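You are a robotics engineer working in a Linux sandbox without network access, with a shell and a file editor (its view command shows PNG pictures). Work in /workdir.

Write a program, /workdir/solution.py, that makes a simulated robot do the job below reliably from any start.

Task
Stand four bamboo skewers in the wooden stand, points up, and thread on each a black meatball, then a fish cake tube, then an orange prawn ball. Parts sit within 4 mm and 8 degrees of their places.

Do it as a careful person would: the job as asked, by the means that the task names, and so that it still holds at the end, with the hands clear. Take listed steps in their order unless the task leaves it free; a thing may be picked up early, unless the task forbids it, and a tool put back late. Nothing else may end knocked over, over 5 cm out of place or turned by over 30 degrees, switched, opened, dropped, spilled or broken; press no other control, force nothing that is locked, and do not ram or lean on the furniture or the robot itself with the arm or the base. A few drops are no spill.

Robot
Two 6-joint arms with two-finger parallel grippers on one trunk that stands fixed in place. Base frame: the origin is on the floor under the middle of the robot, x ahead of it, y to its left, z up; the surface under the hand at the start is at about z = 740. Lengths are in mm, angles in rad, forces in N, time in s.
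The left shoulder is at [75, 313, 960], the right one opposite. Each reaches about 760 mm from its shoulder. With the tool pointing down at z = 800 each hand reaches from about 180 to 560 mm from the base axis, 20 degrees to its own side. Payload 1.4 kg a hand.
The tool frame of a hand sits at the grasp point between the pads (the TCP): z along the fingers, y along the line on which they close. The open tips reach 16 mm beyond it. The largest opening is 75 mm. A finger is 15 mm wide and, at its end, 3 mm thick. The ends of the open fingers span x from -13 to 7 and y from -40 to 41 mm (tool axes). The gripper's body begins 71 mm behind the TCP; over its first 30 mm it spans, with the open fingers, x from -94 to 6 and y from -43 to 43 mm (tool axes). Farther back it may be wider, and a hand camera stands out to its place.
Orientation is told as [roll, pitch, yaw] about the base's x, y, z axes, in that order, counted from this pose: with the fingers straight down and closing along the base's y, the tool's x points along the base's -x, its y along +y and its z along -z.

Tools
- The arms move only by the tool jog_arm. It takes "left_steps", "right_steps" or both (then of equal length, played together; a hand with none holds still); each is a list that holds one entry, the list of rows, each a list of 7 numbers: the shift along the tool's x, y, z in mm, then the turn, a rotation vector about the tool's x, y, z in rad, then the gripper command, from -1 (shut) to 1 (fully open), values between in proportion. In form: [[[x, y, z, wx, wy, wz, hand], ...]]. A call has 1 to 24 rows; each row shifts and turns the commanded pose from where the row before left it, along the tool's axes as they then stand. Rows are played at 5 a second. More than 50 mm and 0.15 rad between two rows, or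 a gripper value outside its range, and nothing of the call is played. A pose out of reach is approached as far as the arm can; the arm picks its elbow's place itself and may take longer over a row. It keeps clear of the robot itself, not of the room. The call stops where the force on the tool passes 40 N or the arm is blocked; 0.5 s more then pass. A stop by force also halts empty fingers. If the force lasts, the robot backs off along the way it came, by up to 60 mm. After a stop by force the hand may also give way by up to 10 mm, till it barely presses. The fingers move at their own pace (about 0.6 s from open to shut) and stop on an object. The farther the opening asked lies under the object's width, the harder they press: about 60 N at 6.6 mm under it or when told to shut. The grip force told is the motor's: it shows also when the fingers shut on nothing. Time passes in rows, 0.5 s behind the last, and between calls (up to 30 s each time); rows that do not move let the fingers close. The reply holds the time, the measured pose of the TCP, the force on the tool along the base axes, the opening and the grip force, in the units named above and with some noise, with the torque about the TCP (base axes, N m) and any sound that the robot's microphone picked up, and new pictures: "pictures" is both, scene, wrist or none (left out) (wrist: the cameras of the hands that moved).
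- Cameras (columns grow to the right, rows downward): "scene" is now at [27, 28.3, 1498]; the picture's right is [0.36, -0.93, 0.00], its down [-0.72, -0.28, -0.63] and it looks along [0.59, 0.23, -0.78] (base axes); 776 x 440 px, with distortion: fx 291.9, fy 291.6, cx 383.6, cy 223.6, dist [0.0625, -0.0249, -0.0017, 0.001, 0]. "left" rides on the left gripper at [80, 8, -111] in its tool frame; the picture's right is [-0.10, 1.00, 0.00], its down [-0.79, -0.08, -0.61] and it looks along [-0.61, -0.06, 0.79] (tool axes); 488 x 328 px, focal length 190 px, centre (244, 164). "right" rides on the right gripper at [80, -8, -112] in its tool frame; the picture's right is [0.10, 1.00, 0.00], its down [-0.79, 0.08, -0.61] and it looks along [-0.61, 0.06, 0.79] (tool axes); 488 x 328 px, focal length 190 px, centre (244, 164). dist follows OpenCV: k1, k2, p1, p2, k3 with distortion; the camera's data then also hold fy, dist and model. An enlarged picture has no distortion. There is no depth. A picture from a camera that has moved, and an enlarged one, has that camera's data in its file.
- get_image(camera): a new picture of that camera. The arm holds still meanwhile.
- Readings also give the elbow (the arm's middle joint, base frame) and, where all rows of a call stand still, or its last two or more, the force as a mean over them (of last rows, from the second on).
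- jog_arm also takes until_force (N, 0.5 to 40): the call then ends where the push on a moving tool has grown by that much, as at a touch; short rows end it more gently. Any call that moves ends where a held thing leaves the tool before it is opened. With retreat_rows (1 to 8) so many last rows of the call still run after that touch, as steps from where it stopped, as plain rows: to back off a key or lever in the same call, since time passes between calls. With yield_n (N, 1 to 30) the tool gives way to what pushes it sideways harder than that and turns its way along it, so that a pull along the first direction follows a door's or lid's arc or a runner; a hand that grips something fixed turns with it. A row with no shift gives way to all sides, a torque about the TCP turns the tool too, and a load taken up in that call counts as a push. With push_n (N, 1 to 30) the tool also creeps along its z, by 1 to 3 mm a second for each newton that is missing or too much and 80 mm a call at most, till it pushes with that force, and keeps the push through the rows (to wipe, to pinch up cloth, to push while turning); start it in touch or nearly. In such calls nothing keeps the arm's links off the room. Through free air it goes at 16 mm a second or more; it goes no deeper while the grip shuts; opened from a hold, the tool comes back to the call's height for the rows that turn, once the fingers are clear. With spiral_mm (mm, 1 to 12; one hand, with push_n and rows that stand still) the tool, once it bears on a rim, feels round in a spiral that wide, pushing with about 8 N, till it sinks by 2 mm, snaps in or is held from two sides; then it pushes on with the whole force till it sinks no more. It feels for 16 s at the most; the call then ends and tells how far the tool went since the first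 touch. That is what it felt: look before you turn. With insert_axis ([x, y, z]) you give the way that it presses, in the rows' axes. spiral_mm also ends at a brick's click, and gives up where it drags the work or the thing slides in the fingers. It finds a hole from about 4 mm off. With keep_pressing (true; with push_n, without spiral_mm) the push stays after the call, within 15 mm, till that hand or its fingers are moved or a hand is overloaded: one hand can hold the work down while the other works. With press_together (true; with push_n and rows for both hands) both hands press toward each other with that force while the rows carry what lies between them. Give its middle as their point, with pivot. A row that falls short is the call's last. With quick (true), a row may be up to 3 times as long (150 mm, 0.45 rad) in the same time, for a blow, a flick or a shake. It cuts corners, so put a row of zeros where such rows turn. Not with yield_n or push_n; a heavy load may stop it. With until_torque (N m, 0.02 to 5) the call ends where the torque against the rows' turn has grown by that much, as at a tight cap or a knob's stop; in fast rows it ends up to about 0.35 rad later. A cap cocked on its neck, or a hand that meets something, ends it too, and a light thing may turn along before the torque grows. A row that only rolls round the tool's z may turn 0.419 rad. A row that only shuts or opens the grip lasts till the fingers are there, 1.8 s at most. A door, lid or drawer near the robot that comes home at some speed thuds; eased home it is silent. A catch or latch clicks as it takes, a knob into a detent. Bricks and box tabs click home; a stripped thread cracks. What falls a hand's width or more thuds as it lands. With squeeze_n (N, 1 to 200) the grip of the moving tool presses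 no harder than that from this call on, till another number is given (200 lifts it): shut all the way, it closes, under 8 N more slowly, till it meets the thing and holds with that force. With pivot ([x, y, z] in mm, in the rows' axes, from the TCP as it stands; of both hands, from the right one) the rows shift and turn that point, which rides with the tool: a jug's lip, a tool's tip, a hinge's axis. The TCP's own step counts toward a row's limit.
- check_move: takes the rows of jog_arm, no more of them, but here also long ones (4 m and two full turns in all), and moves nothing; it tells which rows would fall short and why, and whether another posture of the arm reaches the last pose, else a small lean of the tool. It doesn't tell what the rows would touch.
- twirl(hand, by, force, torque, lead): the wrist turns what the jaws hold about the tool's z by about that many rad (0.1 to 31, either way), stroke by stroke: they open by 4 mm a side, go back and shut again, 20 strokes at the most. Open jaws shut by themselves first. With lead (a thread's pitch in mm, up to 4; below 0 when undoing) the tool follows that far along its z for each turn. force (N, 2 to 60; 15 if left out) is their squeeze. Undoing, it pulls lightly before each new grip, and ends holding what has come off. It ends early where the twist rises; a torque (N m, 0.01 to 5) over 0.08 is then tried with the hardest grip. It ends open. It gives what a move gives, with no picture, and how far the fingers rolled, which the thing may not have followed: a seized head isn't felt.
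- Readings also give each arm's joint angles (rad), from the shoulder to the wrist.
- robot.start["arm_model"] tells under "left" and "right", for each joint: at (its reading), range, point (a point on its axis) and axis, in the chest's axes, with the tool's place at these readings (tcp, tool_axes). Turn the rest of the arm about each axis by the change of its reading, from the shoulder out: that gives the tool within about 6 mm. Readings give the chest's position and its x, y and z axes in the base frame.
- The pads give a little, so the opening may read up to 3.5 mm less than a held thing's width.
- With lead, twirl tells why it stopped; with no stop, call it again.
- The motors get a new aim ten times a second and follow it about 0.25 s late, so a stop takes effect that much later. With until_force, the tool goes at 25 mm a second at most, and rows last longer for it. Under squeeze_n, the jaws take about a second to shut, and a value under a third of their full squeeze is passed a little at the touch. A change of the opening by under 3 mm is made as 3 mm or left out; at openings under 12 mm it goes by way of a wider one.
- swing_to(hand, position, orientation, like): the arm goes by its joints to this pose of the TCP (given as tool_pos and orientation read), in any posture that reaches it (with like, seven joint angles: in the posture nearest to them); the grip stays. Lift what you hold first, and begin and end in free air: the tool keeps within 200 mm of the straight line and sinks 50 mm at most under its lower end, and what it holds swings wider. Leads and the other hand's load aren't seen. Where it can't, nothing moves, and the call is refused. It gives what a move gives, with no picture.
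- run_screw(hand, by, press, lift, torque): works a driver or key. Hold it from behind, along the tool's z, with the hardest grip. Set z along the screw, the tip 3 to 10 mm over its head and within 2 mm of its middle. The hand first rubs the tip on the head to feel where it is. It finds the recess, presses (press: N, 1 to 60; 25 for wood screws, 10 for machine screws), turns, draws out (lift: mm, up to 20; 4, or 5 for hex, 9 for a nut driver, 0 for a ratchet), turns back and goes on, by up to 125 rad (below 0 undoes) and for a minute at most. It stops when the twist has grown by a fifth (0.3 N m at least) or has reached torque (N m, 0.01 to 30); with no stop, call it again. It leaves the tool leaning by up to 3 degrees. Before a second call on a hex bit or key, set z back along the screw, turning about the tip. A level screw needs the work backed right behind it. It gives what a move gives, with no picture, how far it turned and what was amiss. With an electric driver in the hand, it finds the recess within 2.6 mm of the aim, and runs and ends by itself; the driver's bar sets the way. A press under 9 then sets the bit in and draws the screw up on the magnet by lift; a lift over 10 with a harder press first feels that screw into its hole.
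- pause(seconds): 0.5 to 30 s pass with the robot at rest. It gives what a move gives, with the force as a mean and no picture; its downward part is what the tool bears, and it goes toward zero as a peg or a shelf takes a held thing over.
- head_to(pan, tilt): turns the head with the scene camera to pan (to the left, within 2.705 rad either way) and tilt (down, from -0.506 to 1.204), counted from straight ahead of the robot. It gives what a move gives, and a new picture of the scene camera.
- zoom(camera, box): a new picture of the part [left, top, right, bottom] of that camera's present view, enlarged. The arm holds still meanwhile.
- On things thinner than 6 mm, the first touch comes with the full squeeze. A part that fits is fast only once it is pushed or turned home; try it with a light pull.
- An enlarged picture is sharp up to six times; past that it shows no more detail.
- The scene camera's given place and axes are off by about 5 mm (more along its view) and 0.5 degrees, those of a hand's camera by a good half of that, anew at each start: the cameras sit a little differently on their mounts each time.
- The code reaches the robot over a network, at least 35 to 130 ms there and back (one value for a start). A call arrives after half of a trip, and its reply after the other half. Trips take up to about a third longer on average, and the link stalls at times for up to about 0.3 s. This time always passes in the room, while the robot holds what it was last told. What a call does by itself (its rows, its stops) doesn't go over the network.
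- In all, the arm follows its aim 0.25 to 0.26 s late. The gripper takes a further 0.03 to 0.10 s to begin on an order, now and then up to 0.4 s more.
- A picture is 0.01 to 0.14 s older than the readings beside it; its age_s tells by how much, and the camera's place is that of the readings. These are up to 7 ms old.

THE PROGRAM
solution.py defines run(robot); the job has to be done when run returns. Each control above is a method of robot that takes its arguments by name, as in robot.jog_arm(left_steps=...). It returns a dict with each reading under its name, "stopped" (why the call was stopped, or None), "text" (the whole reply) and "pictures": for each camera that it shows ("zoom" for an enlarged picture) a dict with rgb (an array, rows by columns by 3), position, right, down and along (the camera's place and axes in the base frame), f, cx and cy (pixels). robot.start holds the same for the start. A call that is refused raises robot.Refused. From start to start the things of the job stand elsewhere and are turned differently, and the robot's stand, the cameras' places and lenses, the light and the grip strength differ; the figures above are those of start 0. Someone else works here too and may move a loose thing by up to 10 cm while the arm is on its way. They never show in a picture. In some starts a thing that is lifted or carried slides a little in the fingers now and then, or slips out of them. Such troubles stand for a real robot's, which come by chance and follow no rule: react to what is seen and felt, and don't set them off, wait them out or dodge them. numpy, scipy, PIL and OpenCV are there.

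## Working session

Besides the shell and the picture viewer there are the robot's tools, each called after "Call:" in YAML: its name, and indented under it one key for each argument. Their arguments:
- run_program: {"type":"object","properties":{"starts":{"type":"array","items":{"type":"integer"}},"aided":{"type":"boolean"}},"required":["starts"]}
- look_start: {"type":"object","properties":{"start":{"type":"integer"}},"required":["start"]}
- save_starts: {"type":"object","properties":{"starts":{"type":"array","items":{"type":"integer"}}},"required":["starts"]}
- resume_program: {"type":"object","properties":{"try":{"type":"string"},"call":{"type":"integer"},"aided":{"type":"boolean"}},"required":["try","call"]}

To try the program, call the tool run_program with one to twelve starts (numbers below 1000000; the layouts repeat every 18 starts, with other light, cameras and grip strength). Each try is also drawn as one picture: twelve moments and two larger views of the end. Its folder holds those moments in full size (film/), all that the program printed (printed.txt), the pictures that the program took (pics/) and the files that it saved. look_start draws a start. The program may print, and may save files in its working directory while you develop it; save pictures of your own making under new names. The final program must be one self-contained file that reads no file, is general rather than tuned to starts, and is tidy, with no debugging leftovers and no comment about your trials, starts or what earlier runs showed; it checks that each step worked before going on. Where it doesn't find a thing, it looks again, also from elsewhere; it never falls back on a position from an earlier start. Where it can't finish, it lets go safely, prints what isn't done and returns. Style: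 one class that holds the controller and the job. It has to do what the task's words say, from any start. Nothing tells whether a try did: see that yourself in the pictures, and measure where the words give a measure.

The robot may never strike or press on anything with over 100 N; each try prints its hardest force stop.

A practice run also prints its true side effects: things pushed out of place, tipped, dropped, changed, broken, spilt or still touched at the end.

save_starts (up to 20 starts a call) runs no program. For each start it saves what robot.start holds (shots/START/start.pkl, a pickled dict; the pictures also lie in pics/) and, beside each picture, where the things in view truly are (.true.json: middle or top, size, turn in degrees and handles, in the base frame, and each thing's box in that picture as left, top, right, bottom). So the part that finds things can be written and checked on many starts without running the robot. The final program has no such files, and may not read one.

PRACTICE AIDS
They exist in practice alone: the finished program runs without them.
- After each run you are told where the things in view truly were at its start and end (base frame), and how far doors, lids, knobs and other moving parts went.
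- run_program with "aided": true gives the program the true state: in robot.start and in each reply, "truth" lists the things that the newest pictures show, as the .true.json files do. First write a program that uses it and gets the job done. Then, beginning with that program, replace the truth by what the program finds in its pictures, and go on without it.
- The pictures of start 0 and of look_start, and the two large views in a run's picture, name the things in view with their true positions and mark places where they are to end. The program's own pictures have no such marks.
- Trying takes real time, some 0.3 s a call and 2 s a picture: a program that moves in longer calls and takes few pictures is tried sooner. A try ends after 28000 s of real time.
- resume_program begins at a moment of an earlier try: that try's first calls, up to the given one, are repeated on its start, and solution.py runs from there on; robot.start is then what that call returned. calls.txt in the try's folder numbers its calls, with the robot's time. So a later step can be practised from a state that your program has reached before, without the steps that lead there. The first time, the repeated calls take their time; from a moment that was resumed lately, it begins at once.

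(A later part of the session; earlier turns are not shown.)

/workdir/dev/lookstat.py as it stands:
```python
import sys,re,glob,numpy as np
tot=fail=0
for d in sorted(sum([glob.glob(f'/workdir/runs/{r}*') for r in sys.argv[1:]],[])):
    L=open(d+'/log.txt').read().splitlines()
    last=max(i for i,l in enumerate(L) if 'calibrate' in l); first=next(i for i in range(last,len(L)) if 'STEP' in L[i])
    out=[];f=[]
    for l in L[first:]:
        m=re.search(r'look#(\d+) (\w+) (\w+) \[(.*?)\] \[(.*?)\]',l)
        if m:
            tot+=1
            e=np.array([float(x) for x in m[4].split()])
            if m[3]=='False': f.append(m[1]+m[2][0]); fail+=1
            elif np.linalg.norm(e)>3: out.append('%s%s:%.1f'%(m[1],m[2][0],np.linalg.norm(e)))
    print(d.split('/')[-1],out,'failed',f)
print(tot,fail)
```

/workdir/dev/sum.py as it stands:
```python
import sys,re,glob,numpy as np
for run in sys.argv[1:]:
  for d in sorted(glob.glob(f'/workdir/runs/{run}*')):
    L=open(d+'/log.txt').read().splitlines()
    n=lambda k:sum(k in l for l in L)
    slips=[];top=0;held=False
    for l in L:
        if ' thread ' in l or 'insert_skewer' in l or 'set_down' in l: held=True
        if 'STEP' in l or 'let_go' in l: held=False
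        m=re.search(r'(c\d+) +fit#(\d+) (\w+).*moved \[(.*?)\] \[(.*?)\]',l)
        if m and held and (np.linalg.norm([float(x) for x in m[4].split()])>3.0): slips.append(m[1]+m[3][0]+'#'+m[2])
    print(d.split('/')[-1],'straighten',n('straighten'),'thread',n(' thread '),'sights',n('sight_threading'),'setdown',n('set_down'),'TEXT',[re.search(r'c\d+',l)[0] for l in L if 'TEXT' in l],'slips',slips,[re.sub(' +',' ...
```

Call:
run_program:
  starts: [46,47,48,49,50,51]
  aided: true

```text
start 46: the program ran to its end; ended at 819 s after 714 calls; force stops 0; side effects: none; picture: runs/031_start46/film.png
truly, at the start (base frame, mm): bamboo skewer middle [662.0, -120.0, 834.0], turned -90.0 degrees; pierced meatball middle [369.0, 306.0, 752.0], turned -48.0 degrees; fish cake tube middle [639.0, 79.0, 763.0], turned -84.0 degrees; pierced prawn ball middle [398.0, -34.0, 762.0], turned 3.0 degrees; bamboo skewer middle [662.0, -160.0, 834.0], turned -90.0 degrees; pierced meatball middle [461.0, 340.0, 762.0], turned -148.0 degrees; fish cake tube middle [568.0, 313.0, 763.0], turned 143.0 degrees; pierced prawn ball middle [399.0, 61.0, 762.0], turned 22.0 degrees; bamboo skewer middle [662.0, -200.0, 834.0], turned -90.0 degrees; pierced meatball middle [342.0, 155.0, 753.0], turned 58.0 degrees; fish cake tube middle [682.0, 77.0, 763.0], turned 1.0 degrees; pierced prawn ball middle [364.0, -163.0, 752.0], turned -132.0 degrees; bamboo skewer middle [662.0, -240.0, 834.0], turned -90.0 degrees; pierced meatball middle [493.0, 208.0, 762.0], turned 75.0 degrees; fish cake tube middle [676.0, 374.0, 763.0], turned 132.0 degrees; pierced prawn ball middle [439.0, -169.0, 762.0], turned -25.0 degrees
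truly, at the end (base frame, mm): bamboo skewer middle [477.0, -15.0, 836.0], turned -90.0 degrees; pierced meatball middle [476.0, 35.0, 824.0], turned -131.0 degrees; fish cake tube middle [479.0, 35.0, 849.0], turned -32.0 degrees; pierced prawn ball middle [478.0, 134.0, 875.0], turned 15.0 degrees; bamboo skewer middle [477.0, 35.0, 836.0], turned -91.0 degrees; pierced meatball middle [477.0, 134.0, 824.0], turned 161.0 degrees; fish cake tube middle [479.0, 135.0, 849.0], turned 123.0 degrees; pierced prawn ball middle [477.0, 84.0, 875.0], turned 30.0 degrees; bamboo skewer middle [477.0, 85.0, 836.0], turned -90.0 degrees; pierced meatball middle [477.0, -15.0, 824.0], turned 81.0 degrees; fish cake tube middle [479.0, -15.0, 849.0], turned 36.0 degrees; pierced prawn ball middle [477.0, 35.0, 875.0], turned -129.0 degrees; bamboo skewer middle [477.0, 135.0, 836.0], turned -89.0 degrees; pierced meatball middle [477.0, 85.0, 824.0], turned 118.0 degrees; fish cake tube middle [477.0, 85.0, 849.0], turned 122.0 degrees; pierced prawn ball middle [477.0, -14.0, 875.0], turned -9.0 degrees
All four skewers stand in the stand, each with a meatball, a tube and a prawn ball.
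WORST 2.1 mm 2 deg clock 819 calls 713 pics 344 cpu 64

start 47: the program ran to its end; ended at 1114 s after 887 calls; force stops 0; side effects: none; picture: runs/031_start47/film.png
truly, at the start (base frame, mm): bamboo skewer middle [662.0, -120.0, 834.0], turned -90.0 degrees; pierced meatball middle [360.0, 290.0, 752.0], turned -128.0 degrees; fish cake tube middle [616.0, -4.0, 763.0], turned -124.0 degrees; pierced prawn ball middle [364.0, -8.0, 752.0], turned -100.0 degrees; bamboo skewer middle [662.0, -160.0, 834.0], turned -90.0 degrees; pierced meatball middle [393.0, 184.0, 762.0], turned -70.0 degrees; fish cake tube middle [570.0, 310.0, 763.0], turned 18.0 degrees; pierced prawn ball middle [379.0, -64.0, 752.0], turned 159.0 degrees; bamboo skewer middle [662.0, -200.0, 834.0], turned -90.0 degrees; pierced meatball middle [329.0, 235.0, 753.0], turned 160.0 degrees; fish cake tube middle [613.0, 61.0, 763.0], turned -17.0 degrees; pierced prawn ball middle [349.0, -138.0, 752.0], turned 160.0 degrees; bamboo skewer middle [662.0, -240.0, 834.0], turned -90.0 degrees; pierced meatball middle [539.0, 360.0, 762.0], turned 156.0 degrees; fish cake tube middle [700.0, 352.0, 763.0], turned -106.0 degrees; pierced prawn ball middle [515.0, -225.0, 762.0], turned 122.0 degrees
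truly, at the end (base frame, mm): bamboo skewer middle [477.0, -15.0, 836.0], turned -95.0 degrees; pierced meatball middle [477.0, 34.0, 824.0], turned -88.0 degrees; fish cake tube middle [480.0, 35.0, 849.0], turned -141.0 degrees; pierced prawn ball middle [477.0, 85.0, 875.0], turned -93.0 degrees; bamboo skewer middle [477.0, 35.0, 836.0], turned -90.0 degrees; pierced meatball middle [477.0, 135.0, 824.0], turned -72.0 degrees; fish cake tube middle [476.0, 136.0, 849.0], turned -29.0 degrees; pierced prawn ball middle [477.0, 134.0, 875.0], turned -116.0 degrees; bamboo skewer middle [477.0, 85.0, 836.0], turned -90.0 degrees; pierced meatball middle [476.0, -14.0, 824.0], turned 64.0 degrees; fish cake tube middle [476.0, 86.0, 849.0], turned 28.0 degrees; pierced prawn ball middle [476.0, -15.0, 875.0], turned 165.0 degrees; bamboo skewer middle [477.0, 135.0, 836.0], turned -89.0 degrees; pierced meatball middle [477.0, 84.0, 824.0], turned 145.0 degrees; fish cake tube middle [478.0, -16.0, 849.0], turned -102.0 degrees; pierced prawn ball middle [477.0, 35.0, 875.0], turned 126.0 degrees
Looking again, as the meatball is no longer where it was seen.
Looking again, as the left arm finds no free way to [440. 367. 816.].
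All four skewers stand in the stand, each with a meatball, a tube and a prawn ball.
WORST 3.0 mm 1 deg clock 1114 calls 886 pics 434 cpu 119

start 48: the program ran to its end; ended at 1067 s after 882 calls; force stops 0; side effects: none; picture: runs/031_start48/film.png
truly, at the start (base frame, mm): bamboo skewer middle [662.0, -120.0, 834.0], turned -90.0 degrees; pierced meatball middle [479.0, 369.0, 762.0], turned -42.0 degrees; fish cake tube middle [575.0, 272.0, 763.0], turned 170.0 degrees; pierced prawn ball middle [431.0, -143.0, 762.0], turned 70.0 degrees; bamboo skewer middle [662.0, -160.0, 834.0], turned -90.0 degrees; pierced meatball middle [346.0, 322.0, 752.0], turned -155.0 degrees; fish cake tube middle [575.0, 314.0, 763.0], turned 18.0 degrees; pierced prawn ball middle [511.0, -89.0, 762.0], turned -49.0 degrees; bamboo skewer middle [662.0, -200.0, 834.0], turned -90.0 degrees; pierced meatball middle [340.0, 74.0, 753.0], turned 67.0 degrees; fish cake tube middle [646.0, 6.0, 763.0], turned 97.0 degrees; pierced prawn ball middle [358.0, -193.0, 753.0], turned -139.0 degrees; bamboo skewer middle [662.0, -240.0, 834.0], turned -90.0 degrees; pierced meatball middle [338.0, 133.0, 752.0], turned -39.0 degrees; fish cake tube middle [655.0, 401.0, 763.0], turned -23.0 degrees; pierced prawn ball middle [352.0, -102.0, 752.0], turned 72.0 degrees
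truly, at the end (base frame, mm): bamboo skewer middle [477.0, -15.0, 836.0], turned -90.0 degrees; pierced meatball middle [476.0, 85.0, 824.0], turned -54.0 degrees; fish cake tube middle [477.0, 84.0, 849.0], turned 103.0 degrees; pierced prawn ball middle [477.0, 35.0, 875.0], turned 62.0 degrees; bamboo skewer middle [478.0, 34.0, 836.0], turned -90.0 degrees; pierced meatball middle [477.0, -16.0, 824.0], turned 163.0 degrees; fish cake tube middle [477.0, 135.0, 849.0], turned 50.0 degrees; pierced prawn ball middle [478.0, -15.0, 875.0], turned -76.0 degrees; bamboo skewer middle [476.0, 85.0, 836.0], turned -90.0 degrees; pierced meatball middle [477.0, 135.0, 824.0], turned 102.0 degrees; fish cake tube middle [476.0, -14.0, 849.0], turned 144.0 degrees; pierced prawn ball middle [476.0, 135.0, 875.0], turned -50.0 degrees; bamboo skewer middle [477.0, 135.0, 836.0], turned -90.0 degrees; pierced meatball middle [477.0, 34.0, 824.0], turned -5.0 degrees; fish cake tube middle [477.0, 34.0, 849.0], turned -171.0 degrees; pierced prawn ball middle [477.0, 86.0, 875.0], turned 55.0 degrees
Looking again, as the fish cake tube doesn't show in the left hand.
Looking again, as the fish cake tube doesn't show in the left hand.
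Looking again, as the left hand can't reach [463.  40. 944.].
Looking again, as the left hand can't reach [463.  40. 944.].
All four skewers stand in the stand, each with a meatball, a tube and a prawn ball.
WORST 1.5 mm 1 deg clock 1067 calls 881 pics 438 cpu 90

start 49: the program ran to its end; ended at 779 s after 692 calls; force stops 0; side effects: none; picture: runs/031_start49/film.png
truly, at the start (base frame, mm): bamboo skewer middle [662.0, -70.0, 834.0], turned -90.0 degrees; pierced meatball middle [365.0, 252.0, 752.0], turned 169.0 degrees; fish cake tube middle [619.0, 228.0, 763.0], turned 95.0 degrees; pierced prawn ball middle [349.0, 52.0, 752.0], turned -75.0 degrees; bamboo skewer middle [662.0, -110.0, 834.0], turned -90.0 degrees; pierced meatball middle [395.0, 349.0, 762.0], turned -63.0 degrees; pierced prawn ball middle [526.0, -119.0, 762.0], turned 117.0 degrees; bamboo skewer middle [662.0, -150.0, 834.0], turned -90.0 degrees; pierced meatball middle [408.0, 401.0, 762.0], turned 125.0 degrees; fish cake tube middle [689.0, 194.0, 763.0], turned 172.0 degrees; pierced prawn ball middle [487.0, -48.0, 762.0], turned 15.0 degrees; bamboo skewer middle [662.0, -190.0, 834.0], turned -90.0 degrees; pierced meatball middle [374.0, 149.0, 752.0], turned -14.0 degrees; pierced prawn ball middle [375.0, -15.0, 752.0], turned 179.0 degrees; skewer stand middle [477.0, 110.0, 769.0], turned -90.0 degrees; white work board middle [552.0, 110.0, 763.0], turned -90.0 degrees
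truly, at the end (base frame, mm): bamboo skewer middle [477.0, 35.0, 836.0], turned -93.0 degrees; pierced meatball middle [477.0, 85.0, 824.0], turned 102.0 degrees; fish cake tube middle [478.0, 135.0, 849.0], turned 107.0 degrees; pierced prawn ball middle [478.0, 186.0, 875.0], turned -50.0 degrees; bamboo skewer middle [477.0, 85.0, 836.0], turned -90.0 degrees; pierced meatball middle [477.0, 186.0, 824.0], turned -88.0 degrees; fish cake tube middle [476.0, 185.0, 849.0], turned -167.0 degrees; pierced prawn ball middle [477.0, 85.0, 875.0], turned 114.0 degrees; bamboo skewer middle [477.0, 135.0, 836.0], turned -90.0 degrees; pierced meatball middle [477.0, 136.0, 824.0], turned 111.0 degrees; fish cake tube middle [479.0, 34.0, 849.0], turned -175.0 degrees; pierced prawn ball middle [477.0, 135.0, 875.0], turned -3.0 degrees; bamboo skewer middle [477.0, 186.0, 836.0], turned -88.0 degrees; pierced meatball middle [477.0, 36.0, 824.0], turned -9.0 degrees; fish cake tube middle [477.0, 87.0, 849.0], turned -129.0 degrees; pierced prawn ball middle [477.0, 36.0, 875.0], turned 162.0 degrees
Looking again, as the prawn ball is no longer where it was seen.
All four skewers stand in the stand, each with a meatball, a tube and a prawn ball.
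WORST 2.3 mm 2 deg clock 779 calls 691 pics 327 cpu 52

start 50: the program ran to its end; ended at 1097 s after 900 calls; force stops 0; side effects: none; picture: runs/031_start50/film.png
truly, at the start (base frame, mm): bamboo skewer middle [662.0, -220.0, 834.0], turned -90.0 degrees; pierced meatball middle [459.0, 302.0, 762.0], turned 23.0 degrees; fish cake tube middle [633.0, 127.0, 763.0], turned 175.0 degrees; pierced prawn ball middle [400.0, -75.0, 762.0], turned -85.0 degrees; bamboo skewer middle [662.0, -260.0, 834.0], turned -90.0 degrees; pierced meatball middle [349.0, 5.0, 752.0], turned -31.0 degrees; fish cake tube middle [563.0, 211.0, 763.0], turned -141.0 degrees; pierced prawn ball middle [379.0, -159.0, 753.0], turned -101.0 degrees; bamboo skewer middle [662.0, -300.0, 834.0], turned -90.0 degrees; pierced meatball middle [379.0, 74.0, 752.0], turned 126.0 degrees; fish cake tube middle [567.0, -98.0, 763.0], turned 132.0 degrees; pierced prawn ball middle [335.0, -244.0, 753.0], turned 139.0 degrees; bamboo skewer middle [662.0, -340.0, 834.0], turned -90.0 degrees; pierced meatball middle [352.0, 166.0, 752.0], turned -77.0 degrees; fish cake tube middle [699.0, 230.0, 763.0], turned 31.0 degrees; pierced prawn ball middle [351.0, -91.0, 752.0], turned 12.0 degrees
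truly, at the end (base frame, mm): bamboo skewer middle [477.0, -115.0, 836.0], turned -93.0 degrees; pierced meatball middle [478.0, 35.0, 824.0], turned -10.0 degrees; fish cake tube middle [479.0, -65.0, 849.0], turned -180.0 degrees; pierced prawn ball middle [476.0, -115.0, 875.0], turned -83.0 degrees; bamboo skewer middle [477.0, -65.0, 836.0], turned -92.0 degrees; pierced meatball middle [477.0, -115.0, 824.0], turned -66.0 degrees; fish cake tube middle [478.0, 34.0, 849.0], turned -153.0 degrees; pierced prawn ball middle [477.0, -65.0, 875.0], turned 69.0 degrees; bamboo skewer middle [477.0, -15.0, 836.0], turned -90.0 degrees; pierced meatball middle [478.0, -15.0, 824.0], turned 125.0 degrees; fish cake tube middle [477.0, -15.0, 849.0], turned 46.0 degrees; pierced prawn ball middle [478.0, -15.0, 875.0], turned 90.0 degrees; bamboo skewer middle [477.0, 35.0, 836.0], turned -90.0 degrees; pierced meatball middle [476.0, -65.0, 824.0], turned -34.0 degrees; fish cake tube middle [477.0, -115.0, 849.0], turned 27.0 degrees; pierced prawn ball middle [478.0, 34.0, 875.0], turned -9.0 degrees
Looking again, as no further prawn ball was found.
All four skewers stand in the stand, each with a meatball, a tube and a prawn ball.
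WORST 2.1 mm 0 deg clock 1097 calls 899 pics 452 cpu 129

start 51: the program ran to its end; ended at 973 s after 801 calls; force stops 0; side effects: none; picture: runs/031_start51/film.png
truly, at the start (base frame, mm): bamboo skewer middle [662.0, -220.0, 834.0], turned -90.0 degrees; pierced meatball middle [505.0, 170.0, 762.0], turned -100.0 degrees; fish cake tube middle [601.0, 47.0, 763.0], turned -24.0 degrees; pierced prawn ball middle [338.0, -60.0, 752.0], turned -43.0 degrees; bamboo skewer middle [662.0, -260.0, 834.0], turned -90.0 degrees; pierced meatball middle [340.0, 292.0, 753.0], turned -147.0 degrees; fish cake tube middle [566.0, 304.0, 763.0], turned -21.0 degrees; pierced prawn ball middle [425.0, -222.0, 762.0], turned -91.0 degrees; bamboo skewer middle [662.0, -300.0, 834.0], turned -90.0 degrees; pierced meatball middle [373.0, -1.0, 752.0], turned -32.0 degrees; fish cake tube middle [626.0, 91.0, 763.0], turned -107.0 degrees; pierced prawn ball middle [480.0, -204.0, 762.0], turned 162.0 degrees; bamboo skewer middle [662.0, -340.0, 834.0], turned -90.0 degrees; pierced meatball middle [520.0, 124.0, 762.0], turned 140.0 degrees; fish cake tube middle [618.0, 182.0, 763.0], turned -174.0 degrees; pierced prawn ball middle [533.0, -322.0, 762.0], turned 58.0 degrees
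truly, at the end (base frame, mm): bamboo skewer middle [477.0, -115.0, 836.0], turned -94.0 degrees; pierced meatball middle [477.0, -15.0, 824.0], turned -85.0 degrees; fish cake tube middle [479.0, -66.0, 849.0], turned -5.0 degrees; pierced prawn ball middle [478.0, -115.0, 875.0], turned -60.0 degrees; bamboo skewer middle [477.0, -65.0, 836.0], turned -92.0 degrees; pierced meatball middle [477.0, 35.0, 824.0], turned -86.0 degrees; fish cake tube middle [478.0, 35.0, 849.0], turned -66.0 degrees; pierced prawn ball middle [478.0, -64.0, 875.0], turned -86.0 degrees; bamboo skewer middle [477.0, -15.0, 836.0], turned -91.0 degrees; pierced meatball middle [477.0, -114.0, 824.0], turned 7.0 degrees; fish cake tube middle [478.0, -114.0, 849.0], turned -95.0 degrees; pierced prawn ball middle [478.0, -15.0, 875.0], turned 159.0 degrees; bamboo skewer middle [477.0, 35.0, 836.0], turned -91.0 degrees; pierced meatball middle [477.0, -64.0, 824.0], turned 157.0 degrees; fish cake tube middle [477.0, -15.0, 849.0], turned -164.0 degrees; pierced prawn ball middle [477.0, 36.0, 875.0], turned 76.0 degrees
Looking again, as the left hand didn't come to rest at the meatball.
All four skewers stand in the stand, each with a meatball, a tube and a prawn ball.
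WORST 2.3 mm 2 deg clock 973 calls 800 pics 383 cpu 84
```

```bash
cd /workdir; python3 dev/sum.py 031; python3 dev/lookstat.py 031; grep -B26 -A12 RAISE runs/031_start48/log.txt | grep -v "drive\|found" | cut -c1-190 | head -120
```

```text
031_start46 straighten 0 thread 12 sights 24 setdown 1 TEXT ['c289'] slips ['c157s#47', 'c161s#50', 'c420f#155'] []
031_start47 straighten 0 thread 12 sights 25 setdown 4 TEXT ['c482'] slips ['c176s#58', 'c213s#72', 'c655f#257', 'c655f#258', 'c663f#261'] [' 398.9 c313 RAISE the meatball is no longer where it was seen', ' 539.4 c417 RAISE the left arm finds no free way to [440. 367. 816.]']
031_start48 straighten 0 thread 16 sights 32 setdown 3 TEXT [] slips ['c160s#48', 'c543f#198', 'c547f#202', 'c558f#210', 'c566m#217', 'c580f#224', 'c589m#231', 'c603f#237', 'c603f#238', 'c607f#242', 'c614m#250', 'c623f#256'] [" 683.2 c558 RAISE the fish cake tube doesn't show in the left hand", " 712.2 c580 RAISE the fish cake tube doesn't show in the left hand", " 744.9 c607 RAISE the left hand can't reach [463. 40. 944.]", " 744.9 c607 RAISE the left hand can't reach [463. 40. 944.]"]
031_start49 straighten 0 thread 12 sights 25 setdown 0 TEXT [] slips [] [' 705.6 c632 RAISE the prawn ball is no longer where it was seen']
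031_start50 straighten 0 thread 12 sights 25 setdown 3 TEXT ['c438'] slips [] []
031_start51 straighten 0 thread 12 sights 25 setdown 2 TEXT [] slips [] [" 177.5 c121 RAISE the left hand didn't come to rest at the meatball"]
031_start46 ['19l:3.0'] failed []
031_start47 [] failed ['167l']
031_start48 [] failed ['190l']
031_start49 [] failed []
031_start50 ['22r:3.5'] failed ['48r']
031_start51 [] failed ['17l', '23l', '25l']
707 6
 672.7 c544   sight_threading left skewer[471.5  34.9 762. ]
 673.5 c545    look#200 left True [-0.26 -0.16  0.15] [ 0.07  0.03 -0.07]
 673.5 c547    fit#201 fish cake tube share 0.44 moved [ 1.3  -0.33 -1.12] [-0.12  1.94  0.  ] est-true [-1.4 -0.6  1.3] tilt 1.7/54.0
 673.5 c547    fit#202 fish cake tube share 0.48 moved [-4.63  0.02  0.4 ] [ 0.55 -8.96 -0.01] est-true [-7.3 -0.3  2.8] tilt 9.2/54.0
 673.5 c547    fit#203 skewer share 0.96 moved [0.35 0.07 0.02] [ 0.13 -4.45 -0.01] est-true [-1.3 -0.1 -0.2] tilt 4.4/4.0
 673.5 c547    = [ -0.29  -0.93 173.37]
 673.5 c547   glide left P[463.2  34.2 936.6] z[ 0.36  0.02 -0.93] 7
 676.5 c548   sight_threading left skewer[471.6  34.7 762. ]
 677.3 c549    look#204 left True [0.06 0.02 0.09] [ 0.02  0.04 -0.01]
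 677.3 c551    fit#205 fish cake tube share 0.54 moved [-0.9  -0.03  2.38] [-0.11  1.88  0.01] est-true [-7.8 -0.5  7.3] tilt 2.2/63.0
 677.3 c551    fit#206 fish cake tube share 0.55 moved [-0.96 -0.04  2.48] [-0.19  3.22  0.01] est-true [-7.8 -0.5  7.4] tilt 3.5/63.0
 677.3 c551    fit#207 skewer share 0.96 moved [0.34 0.01 0.06] [ 0.11 -4.46 -0.01] est-true [-1.4 -0.2 -0.2] tilt 4.5/4.0
 677.3 c551    = [  1.13  -1.12 171.73]
 677.3 c551   enter left [ 9.72  0.42 11.87] [460.02  34.33 909.61] 11 1.00
 677.3 c551    settle left [ 9.72  0.42 11.87] [460.26  34.17 913.11] [1.00,1.00,1.50] [ -31.64   21.55 -467.39]
 681.2 c554     = True
 682.4 c555    = True
 682.4 c555   sight_threading left skewer[471.5  34.6 762.1]
 683.2 c556    look#208 left True [ 0.08 -0.24  0.15] [-0.01  0.02  0.06]
 683.2 c558    fit#209 fish cake tube share 0.38 moved [ 0.5  -0.19  0.15] [-0.12  2.01  0.07] est-true [-8.8 -0.5  1.6] tilt 7.4/129.0
 683.2 c558    fit#210 fish cake tube share 0.43 moved [9.68 0.43 2.9 ] [ 0.39 -6.7  -0.23] est-true [0.3 0.1 4.3] tilt 2.5/129.0
 683.2 c558    RAISE the fish cake tube doesn't show in the left hand
 683.2 c558  recover
 683.2 c558   glide left P[463.2  34.2 936.6] z[ 0.36  0.02 -0.93] 8
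 685.2 c559  survey
 685.2 c559   travel left P[ 250.  470. 1000.] z[ 0.  0. -1.]
 690.5 c560   travel right P[ 250. -470. 1000.] z[ 0.  0. -1.]
 695.0 c561   find_fixtures
 695.0 c566   fit#211 fish cake tube share 0.86 moved [ 0.1  -0.52  0.24] [0. 0. 0.] est-true [ 0.1 -0.5  0.7] tilt 0.0/0.0
 695.0 c566   fit#212 meatball share 0.95 moved [0.11 0.06 0.05] [0. 0. 0.] est-true [0.1 0.1 0.1] tilt 0.0/180.0
 695.0 c566   fit#213 skewer share 0.90 moved [ 0.08  0.08 -0.05] [ 0.25 -0.52  0.02] est-true [-0.6 -0.2 -0.1] tilt 0.6/0.0
--
 695.0 c566   fit#215 meatball share 0.95 moved [-0.71  0.07 -0.32] [0. 0. 0.] est-true [ 0.3  0.1 -0.3] tilt 0.0/0.0
 695.0 c566   fit#216 skewer share 0.98 moved [ 0.07  0.35 -0.06] [ 0.23 -0.77 -0.02] est-true [ 0.1  0.1 -0.1] tilt 0.8/0.0
 695.0 c566   fit#217 meatball share 0.95 moved [-2.36  2.23 -0.93] [0. 0. 0.] est-true [ 0.6  0.2 -0.9] tilt 0.0/5.0
 695.0 c566   fit#218 skewer share 0.76 moved [ 0.06 -0.56 -0.  ] [-3.84 -0.43 -0.  ] est-true [ 3.5  0.4 -0.2] tilt 3.9/5.0
 695.0 c566   fit#219 meatball share 0.91 moved [ 2.15 -0.84  0.91] [0. 0. 0.] est-true [0.1 0.2 0.9] tilt 0.0/2.0
 695.0 c566   fit#220 skewer share 0.96 moved [-0.26 -0.03  0.06] [0.17 1.5  0.06] est-true [-1.3 -0.2  0. ] tilt 1.5/2.0
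 695.0 c572  STEP
 695.0 c572  thread left skewer[471.2  34.1 762. ]
 695.0 c572   travel left P[470.4  40.  949.5] z[ 0.07 -0.4  -0.91]
 703.8 c573   watch right
 703.8 c573    travel right P[ 319.2 -157.4  985. ] z[ 0.41  0.58 -0.71]
 709.1 c575    opening right 75.0 () -> 74.9 0.1 
 709.9 c576    look#221 right True [ 0.2  -0.61  0.2 ] [0.02 0.04 0.06]
 709.9 c576   glide left P[470.4  40.  934.5] z[ 0.07 -0.4  -0.91] 7
 711.4 c577   sight_threading left skewer[471.2  34.1 762. ]
 712.2 c578    look#222 left True [0.14 0.01 0.02] [-0.01  0.01 -0.05]
 712.2 c580    fit#223 fish cake tube share 0.35 moved [-0.27  0.8  -1.21] [-0.27 -0.05 -0.  ] est-true [-1.4 11.   2.6] tilt 0.5/126.0
 712.2 c580    fit#224 fish cake tube share 0.39 moved [-0.78  1.68 -7.79] [-7.16 -1.26 -0.04] est-true [-1.9 11.9 -4. ] tilt 7.4/126.0
 712.2 c580    RAISE the fish cake tube doesn't show in the left hand
 712.2 c580  recover
 712.2 c580   glide left P[470.4  40.  934.5] z[ 0.07 -0.4  -0.91] 8
 713.8 c581  survey
 713.8 c581   travel left P[ 250.  470. 1000.] z[ 0.  0. -1.]
 720.0 c583   travel right P[ 250. -470. 1000.] z[ 0.  0. -1.]
 724.5 c584   find_fixtures
 724.5 c589   fit#225 fish cake tube share 0.88 moved [ 0.12 -0.55  0.22] [0. 0. 0.] est-true [ 0.1 -0.5  0.7] tilt 0.0/0.0
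 724.5 c589   fit#226 meatball share 0.95 moved [0.12 0.06 0.06] [0. 0. 0.] est-true [0.1 0.1 0.1] tilt 0.0/180.0
 724.5 c589   fit#227 skewer share 0.92 moved [ 0.07  0.11 -0.05] [ 0.25 -0.49  0.02] est-true [-0.6 -0.2 -0.1] tilt 0.5/0.0
--
 724.5 c595  STEP
 724.5 c595  thread left skewer[471.2  34.1 762. ]
 724.5 c595   travel left P[471.2  40.1 949.5] z[ 0.15 -0.38 -0.91]
 733.1 c596   watch right
 733.1 c596    travel right P[ 319.2 -157.4  985. ] z[ 0.41  0.58 -0.71]
 738.3 c598    opening right 75.0 () -> 74.9 0.0 
 739.1 c599    look#235 right True [ 0.13 -0.34  0.24] [ 0.05 -0.03  0.04]
 739.1 c599   glide left P[471.2  40.1 934.5] z[ 0.15 -0.38 -0.91] 7
 740.8 c600   sight_threading left skewer[471.2  34.1 762. ]
 741.6 c601    look#236 left True [ 0.21 -0.15  0.09] [ 0.04  0.03 -0.01]
 741.6 c603    fit#237 fish cake tube share 0.42 moved [-0.02 -0.35 -4.39] [-2.8  -1.13 -0.02] est-true [-3.8 10.8  2.6] tilt 3.4/127.0
 741.6 c603    fit#238 fish cake tube share 0.45 moved [  0.1   -1.29 -12.49] [-5.98 -2.42 -0.04] est-true [-3.7  9.8 -5.5] tilt 6.8/127.0
 741.6 c603    fit#239 skewer share 1.00 moved [ 0.84 -0.54 -0.16] [-3.29 -3.9  -0.04] est-true [-0.2 -0.3 -0.5] tilt 5.1/5.0
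 741.6 c603    = [ 10.47   0.07 161.6 ]
 741.6 c603   glide left P[463.6  38.5 946.1] z[ 0.11 -0.28 -0.95] 7
 744.1 c604   sight_threading left skewer[472.   34.1 761.8]
 744.9 c605    look#240 left True [0.2  0.01 0.15] [0.01 0.02 0.02]
 744.9 c607    fit#241 fish cake tube share 0.48 moved [-0.7   1.29  0.89] [-0.23 -0.09  0.  ] est-true [-4.7 11.1 -3.4] tilt 0.3/133.0
 744.9 c607    fit#242 fish cake tube share 0.49 moved [ 2.71 -6.45  2.06] [-24.56  -9.92   0.03] est-true [-1.3  3.4 -2.2] tilt 26.6/133.0
 744.9 c607    fit#243 skewer share 0.98 moved [ 0.63 -0.63 -0.12] [-3.44 -3.85 -0.05] est-true [-0.4 -0.2 -0.4] tilt 5.2/5.0
 744.9 c607    = [  5.74  -8.34 172.73]
 744.9 c607   glide left P[462.9  40.1 944. ] z[-0.06  0.14 -0.99] 7
 744.9 c607    RAISE the left hand can't reach [463.  40. 944.]
 744.9 c607  recover
 744.9 c607   glide left P[462.9  40.1 944. ] z[-0.06  0.14 -0.99] 8
 744.9 c607    RAISE the left hand can't reach [463.  40. 944.]
 744.9 c607  recover
 744.9 c607  survey
 744.9 c607   travel left P[ 250.  470. 1000.] z[ 0.  0. -1.]
 750.5 c608   travel right P[ 250. -470. 1000.] z[ 0.  0. -1.]
 754.9 c609   find_fixtures
 754.9 c614   fit#244 fish cake tube share 0.88 moved [ 0.12 -0.52  0.24] [0. 0. 0.] est-true [ 0.1 -0.5  0.7] tilt 0.0/0.0
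 754.9 c614   fit#245 meatball share 0.95 moved [0.12 0.06 0.06] [0. 0. 0.] est-true [0.1 0.1 0.1] tilt 0.0/180.0
 754.9 c614   fit#246 skewer share 0.92 moved [ 0.08  0.08 -0.05] [ 0.25 -0.51  0.02] est-true [-0.6 -0.2 -0.1] tilt 0.6/0.0
 754.9 c614   fit#247 fish cake tube share 0.91 moved [-0.75 -0.72 -0.12] [0. 0. 0.] est-true [0.3 0.3 0.4] tilt 0.0/0.0
 754.9 c614   fit#248 meatball share 0.95 moved [-0.76  0.07 -0.34] [0. 0. 0.] est-true [ 0.2  0.1 -0.3] tilt 0.0/0.0
```

```bash
cd /workdir && awk '{c=substr($2,2)+0} c>=522 && c<=547' runs/031_start48/log.txt | cut -c1-200; echo ...; awk '{c=substr($2,2)+0} c>=620 && c<=665' runs/031_start48/log.txt | grep -v "drive\|found" | cut -c1-170 | head -50; python3 dev/kp.py 031_start48 195 198 201
```

```text
 648.1 c522     drive left 1 dq [0 7 0 0 0 0] err [ 0.  -5.  -0.8 -3.5 -0.6 -0.7] [1.93 0.22 3.53] F [-6.7, -2.1, 1.9] w 38.7 0.0 
 649.1 c523     drive left 1 dq [0 6 0 0 0 0] err [ 0.6 -4.8  0.8 -0.4  1.   1.2] [ 0.78 -0.11  2.55] F [-3.2, -0.7, 3.1] w 38.7 0.0 
 650.1 c524     drive left 1 dq [0 4 0 0 0 0] err [-0.1 -5.3  2.7 -3.8 -0.7 -0.8] [1.01 0.13 2.57] F [-2.2, 0.3, 1.3] w 38.7 0.0 
 651.2 c525     drive left 1 dq [0 5 0 0 0 0] err [ 0.4  1.9  0.1 -3.6 -0.3 -0.6] [ 0.43 -0.17 -0.78] F [-6.3, -0.8, 1.8] w 38.7 0.1 
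 651.2 c525     = True
 652.2 c526    opening left 23.0 () -> 22.6 0.1 
 653.0 c527    opening left 20.5 () -> 20.0 0.7 
 653.0 c527   glide left P[630.8 397.8 814.8] z[ 0.56  0.1  -0.82] 8
 655.2 c528    drive left 6 dq [  -2 -135   76   62    3    1] err [ -1.3  -3.8  12.6 -14.1   1.7  -2.1] [-0.18  1.14 -0.76] F [7.2, 1.6, -4.1] w 20.0 1.6 
 655.2 c529   fit#192 fish cake tube share 0.94 moved [-0.19  0.06 -0.48] [ 0.18 -1.03 -0.  ] est-true [-1.1  1.1  1.1] tilt 1.2/0.0
 655.2 c529  STEP
 655.2 c529  thread left skewer[469.8  34.9 762. ]
 655.2 c529   travel left P[471.2  34.5 954.8] z[ 0.56  0.03 -0.83]
 660.0 c530    drive left 18 dq [ 806 -406  115  426  357  609] err [ -4.8   8.3   5.    4.2 -11.6  -0.9] [-1.42  1.67 -6.31] F [-6.5, 6.0, -3.1] w 20.0 1.7 
 660.0 c530   watch right
 660.0 c530   glide left P[471.2  34.5 939.8] z[ 0.56  0.03 -0.83] 7
 661.4 c531    drive left 2 dq [  5  -7  53 -63  12   1] err [ -3.6   6.2 -15.6   6.   -7.9   1.2] [ 2.09 -1.    1.49] F [5.9, -3.8, 1.3] w 20.0 1.2 
 661.4 c531   sight_threading left skewer[469.8  34.9 762. ]
 662.4 c532    look#193 left True [ 0.06 -0.17  0.2 ] [0.05 0.08 0.01]
 662.4 c534    fit#194 fish cake tube share 0.91 moved [-1.06  0.01  0.19] [ 0.08 -1.32  0.01] est-true [-1.7  0.   0.8] tilt 1.2/1.0
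 662.4 c534    fit#195 skewer share 0.99 moved [-0.55  0.18  0.01] [0.16 1.68 0.02] est-true [-1.3 -0.1 -0. ] tilt 1.7/2.0
 662.4 c534    = [  0.71  -0.64 172.89]
 662.4 c534   enter left [ 8.19  0.17 18.27] [474.99  34.37 909.95] 11 1.00
 662.4 c534    settle left [ 8.19  0.17 18.27] [475.2   34.22 913.45] [1.00,1.00,1.50] [ -28.39   21.13 -480.68]
 664.0 c535     drive left 1 dq [ 0 17  0  4 -2  0] err [ 2.3 13.2  6.6  9.5 -9.7  1. ] [-4.79  0.13 -9.42] F [-0.1, 0.4, 0.4] w 20.0 1.5 
 665.2 c536     drive left 1 dq [  0 -15   0 -15  14   0] err [ 1.3  3.8  0.1 -0.1 -1.8  1.7] [-0.57 -0.83 -1.87] F [5.9, -4.3, -0.7] w 20.0 1.3 
 666.2 c537     drive left 1 dq [ 0 -5  0 -1  7  0] err [ 0.   3.7  0.4 -1.6  1.3 -0. ] [ 0.26  0.06 -1.74] F [3.1, -2.6, -0.4] w 20.0 1.9 
 667.2 c538     drive left 1 dq [ 0 -4  0  0  0  0] err [ 0.7  4.1 -1.6  1.3  0.3  0.6] [-0.17 -0.25 -1.55] F [2.6, -0.6, -1.2] w 20.0 1.6 
 668.2 c539     drive left 1 dq [ 0 -3  0  0  0  0] err [-0.   3.2 -0.4  0.4 -0.  -0. ] [-0.06  0.05 -1.45] F [1.8, -0.5, -1.4] w 20.0 1.5 
 668.2 c539     = True
 669.6 c540    drive left 2 dq [ 0 27  0  0  0  0] err [ 0.3 -0.2  1.  -4.3  6.7  0. ] [1.09 0.38 0.3 ] F [-3.6, 3.2, 0.5] w 20.0 2.3 
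 669.6 c540    = True
 669.6 c540   sight_threading left skewer[470.7  34.8 762. ]
 670.5 c541    look#196 left True [-0.16 -0.27  0.18] [-0.01  0.02 -0.  ]
 670.5 c543    fit#197 fish cake tube share 0.58 moved [-0.59 -0.17  2.  ] [ 0.19 -2.89 -0.08] est-true [-2.3 -0.1  1. ] tilt 3.2/50.0
 670.5 c543    fit#198 fish cake tube share 0.54 moved [-3.44 -0.05  2.72] [  0.79 -11.8   -0.34] est-true [-5.1  0.   1.7] tilt 11.8/50.0
 670.5 c543    fit#199 skewer share 0.94 moved [ 0.3   0.26 -0.03] [ 0.26 -3.51 -0.01] est-true [-1.2 -0.1 -0.2] tilt 3.5/3.0
 670.5 c543    = [ 12.71   0.4  152.53]
 670.5 c543   glide left P[460.3  34.  937.6] z[ 0.5   0.03 -0.87] 7
 672.7 c544    drive left 4 dq [ -6 -30 -36  87 -53  14] err [ 0.9 -0.9 -4.   2.   4.1  3. ] [ 0.53 -0.23  1.68] F [0.1, -0.8, -3.3] w 20.0 1.7 
 672.7 c544   sight_threading left skewer[471.5  34.9 762. ]
 673.5 c545    look#200 left True [-0.26 -0.16  0.15] [ 0.07  0.03 -0.07]
 673.5 c547    fit#201 fish cake tube share 0.44 moved [ 1.3  -0.33 -1.12] [-0.12  1.94  0.  ] est-true [-1.4 -0.6  1.3] tilt 1.7/54.0
 673.5 c547    fit#202 fish cake tube share 0.48 moved [-4.63  0.02  0.4 ] [ 0.55 -8.96 -0.01] est-true [-7.3 -0.3  2.8] tilt 9.2/54.0
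 673.5 c547    fit#203 skewer share 0.96 moved [0.35 0.07 0.02] [ 0.13 -4.45 -0.01] est-true [-1.3 -0.1 -0.2] tilt 4.4/4.0
 673.5 c547    = [ -0.29  -0.93 173.37]
 673.5 c547   glide left P[463.2  34.2 936.6] z[ 0.36  0.02 -0.93] 7
...
 754.9 c620  STEP
 754.9 c620  thread left skewer[471.2  34.1 762. ]
 754.9 c620   = False
 754.9 c620  set_down left
 754.9 c620   travel left P[313.6 -38.7 810.7] z[-0.15  0.01 -0.99]
 765.5 c622   look#254 left True [ 0.81 -0.72  0.1 ] [-0.05 -0.11 -0.05]
 765.5 c623   fit#255 fish cake tube share 0.46 moved [-0.28  0.31 -0.06] [-0.44 -5.96  0.03] est-true [-5.   0.9  2.8] tilt 6.1/160.0
 765.5 c623   fit#256 fish cake tube share 0.69 moved [3.11 0.04 0.2 ] [ -1.51 -20.37   0.11] est-true [-1.6  0.6  3.1] tilt 20.6/160.0
 765.5 c623   glide left P[328.5 -39.7 770.7] z[-0.15  0.01 -0.99] 8
 768.1 c624   settle left [-1.86  0.32 11.4 ] [329.2  -39.04 753.5 ] [4,4,1.00]
 771.1 c627    = False
 771.1 c627   let_go left
 773.0 c628    opening left 39.0 () -> 39.3 0.0 
 773.0 c628   glide left P[312.4 -37.8 811.5] z[-0.15  0.01 -0.99] 8
 775.2 c629  survey
 775.2 c629   travel left P[ 250.  470. 1000.] z[ 0.  0. -1.]
 780.2 c630   find_fixtures
 780.2 c635   fit#257 fish cake tube share 0.90 moved [ 0.09 -0.51  0.21] [0. 0. 0.] est-true [ 0.1 -0.5  0.7] tilt 0.0/0.0
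 780.2 c635   fit#258 meatball share 0.92 moved [0.08 0.05 0.04] [0. 0. 0.] est-true [0.1 0.  0. ] tilt 0.0/180.0
 780.2 c635   fit#259 skewer share 0.94 moved [ 0.08  0.1  -0.05] [ 0.24 -0.5   0.02] est-true [-0.6 -0.2 -0.1] tilt 0.6/0.0
 780.2 c635   fit#260 fish cake tube share 0.91 moved [-0.74 -0.71 -0.11] [0. 0. 0.] est-true [0.3 0.3 0.4] tilt 0.0/0.0
 780.2 c635   fit#261 meatball share 0.97 moved [-0.75  0.06 -0.33] [0. 0. 0.] est-true [ 0.3  0.1 -0.3] tilt 0.0/0.0
 780.2 c635   fit#262 skewer share 0.98 moved [ 0.07  0.35 -0.06] [ 0.2  -0.76 -0.02] est-true [ 0.1  0.1 -0.1] tilt 0.8/0.0
 780.2 c635   fit#263 meatball share 0.95 moved [-2.4   2.34 -0.94] [0. 0. 0.] est-true [ 0.6  0.3 -0.9] tilt 0.0/5.0
 780.2 c635   fit#264 skewer share 0.78 moved [ 0.05 -0.52 -0.01] [-3.79 -0.42 -0.  ] est-true [ 3.5  0.4 -0.2] tilt 3.8/5.0
 780.2 c635   fit#265 meatball share 0.91 moved [ 2.17 -0.84  0.92] [0. 0. 0.] est-true [0.2 0.2 0.9] tilt 0.0/2.0
 780.2 c635   fit#266 skewer share 0.97 moved [-0.25 -0.07  0.06] [0.13 1.45 0.07] est-true [-1.4 -0.2  0. ] tilt 1.5/2.0
 780.2 c641  STEP
 780.2 c641  fetch_food plan(left fish cake tube[341.4 -41.7 753. ] 1.47) skewer[471.2  34.1 762. ]
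 780.2 c641   watch right
 780.2 c641    travel right P[ 319.2 -157.4  985. ] z[ 0.41  0.58 -0.71]
 790.7 c643    opening right 75.0 () -> 74.9 0.0 
 791.5 c644    look#267 right True [ 0.27 -0.27  0.11] [0.   0.01 0.02]
 791.5 c644   travel left P[329.6 -27.4 806.2] z[ 0.22 -0.26 -0.94]
 797.4 c646   look#268 left True [-0.37 -0.08 -0.28] [ 0.   -0.06 -0.04]
 797.4 c647   fit#269 fish cake tube share 0.84 moved [-0.79  0.6   0.67] [0. 0. 0.] est-true [-0.3  0.9  0.7] tilt 0.0/180.0
 797.4 c647   close_on left fish cake tube[340.6 -41.1 753.7] [0.  0.  1.5] array
 797.4 c647    glide left P[338.3 -38.4 764.9] z[ 0.22 -0.26 -0.94]
 800.1 c649    look#270 left True [ 0.68 -0.26  0.03] [-0.05  0.02  0.05]
 800.1 c650    fit#271 fish cake tube share 0.86 moved [-0.31  0.53  0.44] [0. 0. 0.] est-true [-0.7  1.4  1.1] tilt 0.0/180.0
 800.1 c650    settle left [-1.   0.   7.5] [340.26 -40.53 755.61] [2.00,1.00,2.00]
 800.1 c650     = True
 801.3 c651    opening left 23.0 () -> 23.1 0.0 
 802.6 c652    opening left 21.0 () -> 20.3 1.6 
 802.6 c652   glide left P[329.6 -27.4 806.2] z[ 0.22 -0.26 -0.94] 8
 804.9 c654   fit#272 fish cake tube share 0.92 moved [ 0.06  0.25 -0.13] [-0.49 -0.4   0.  ] est-true [0.1 1.6 1.4] tilt 1.3/179.0
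 804.9 c654  STEP
 804.9 c654  thread left skewer[471.2  34.1 762. ]
 804.9 c654   travel left P[468.7  46.8 957.5] z[ 0.12 -0.3  -0.94]
 808.8 c655   watch right
```

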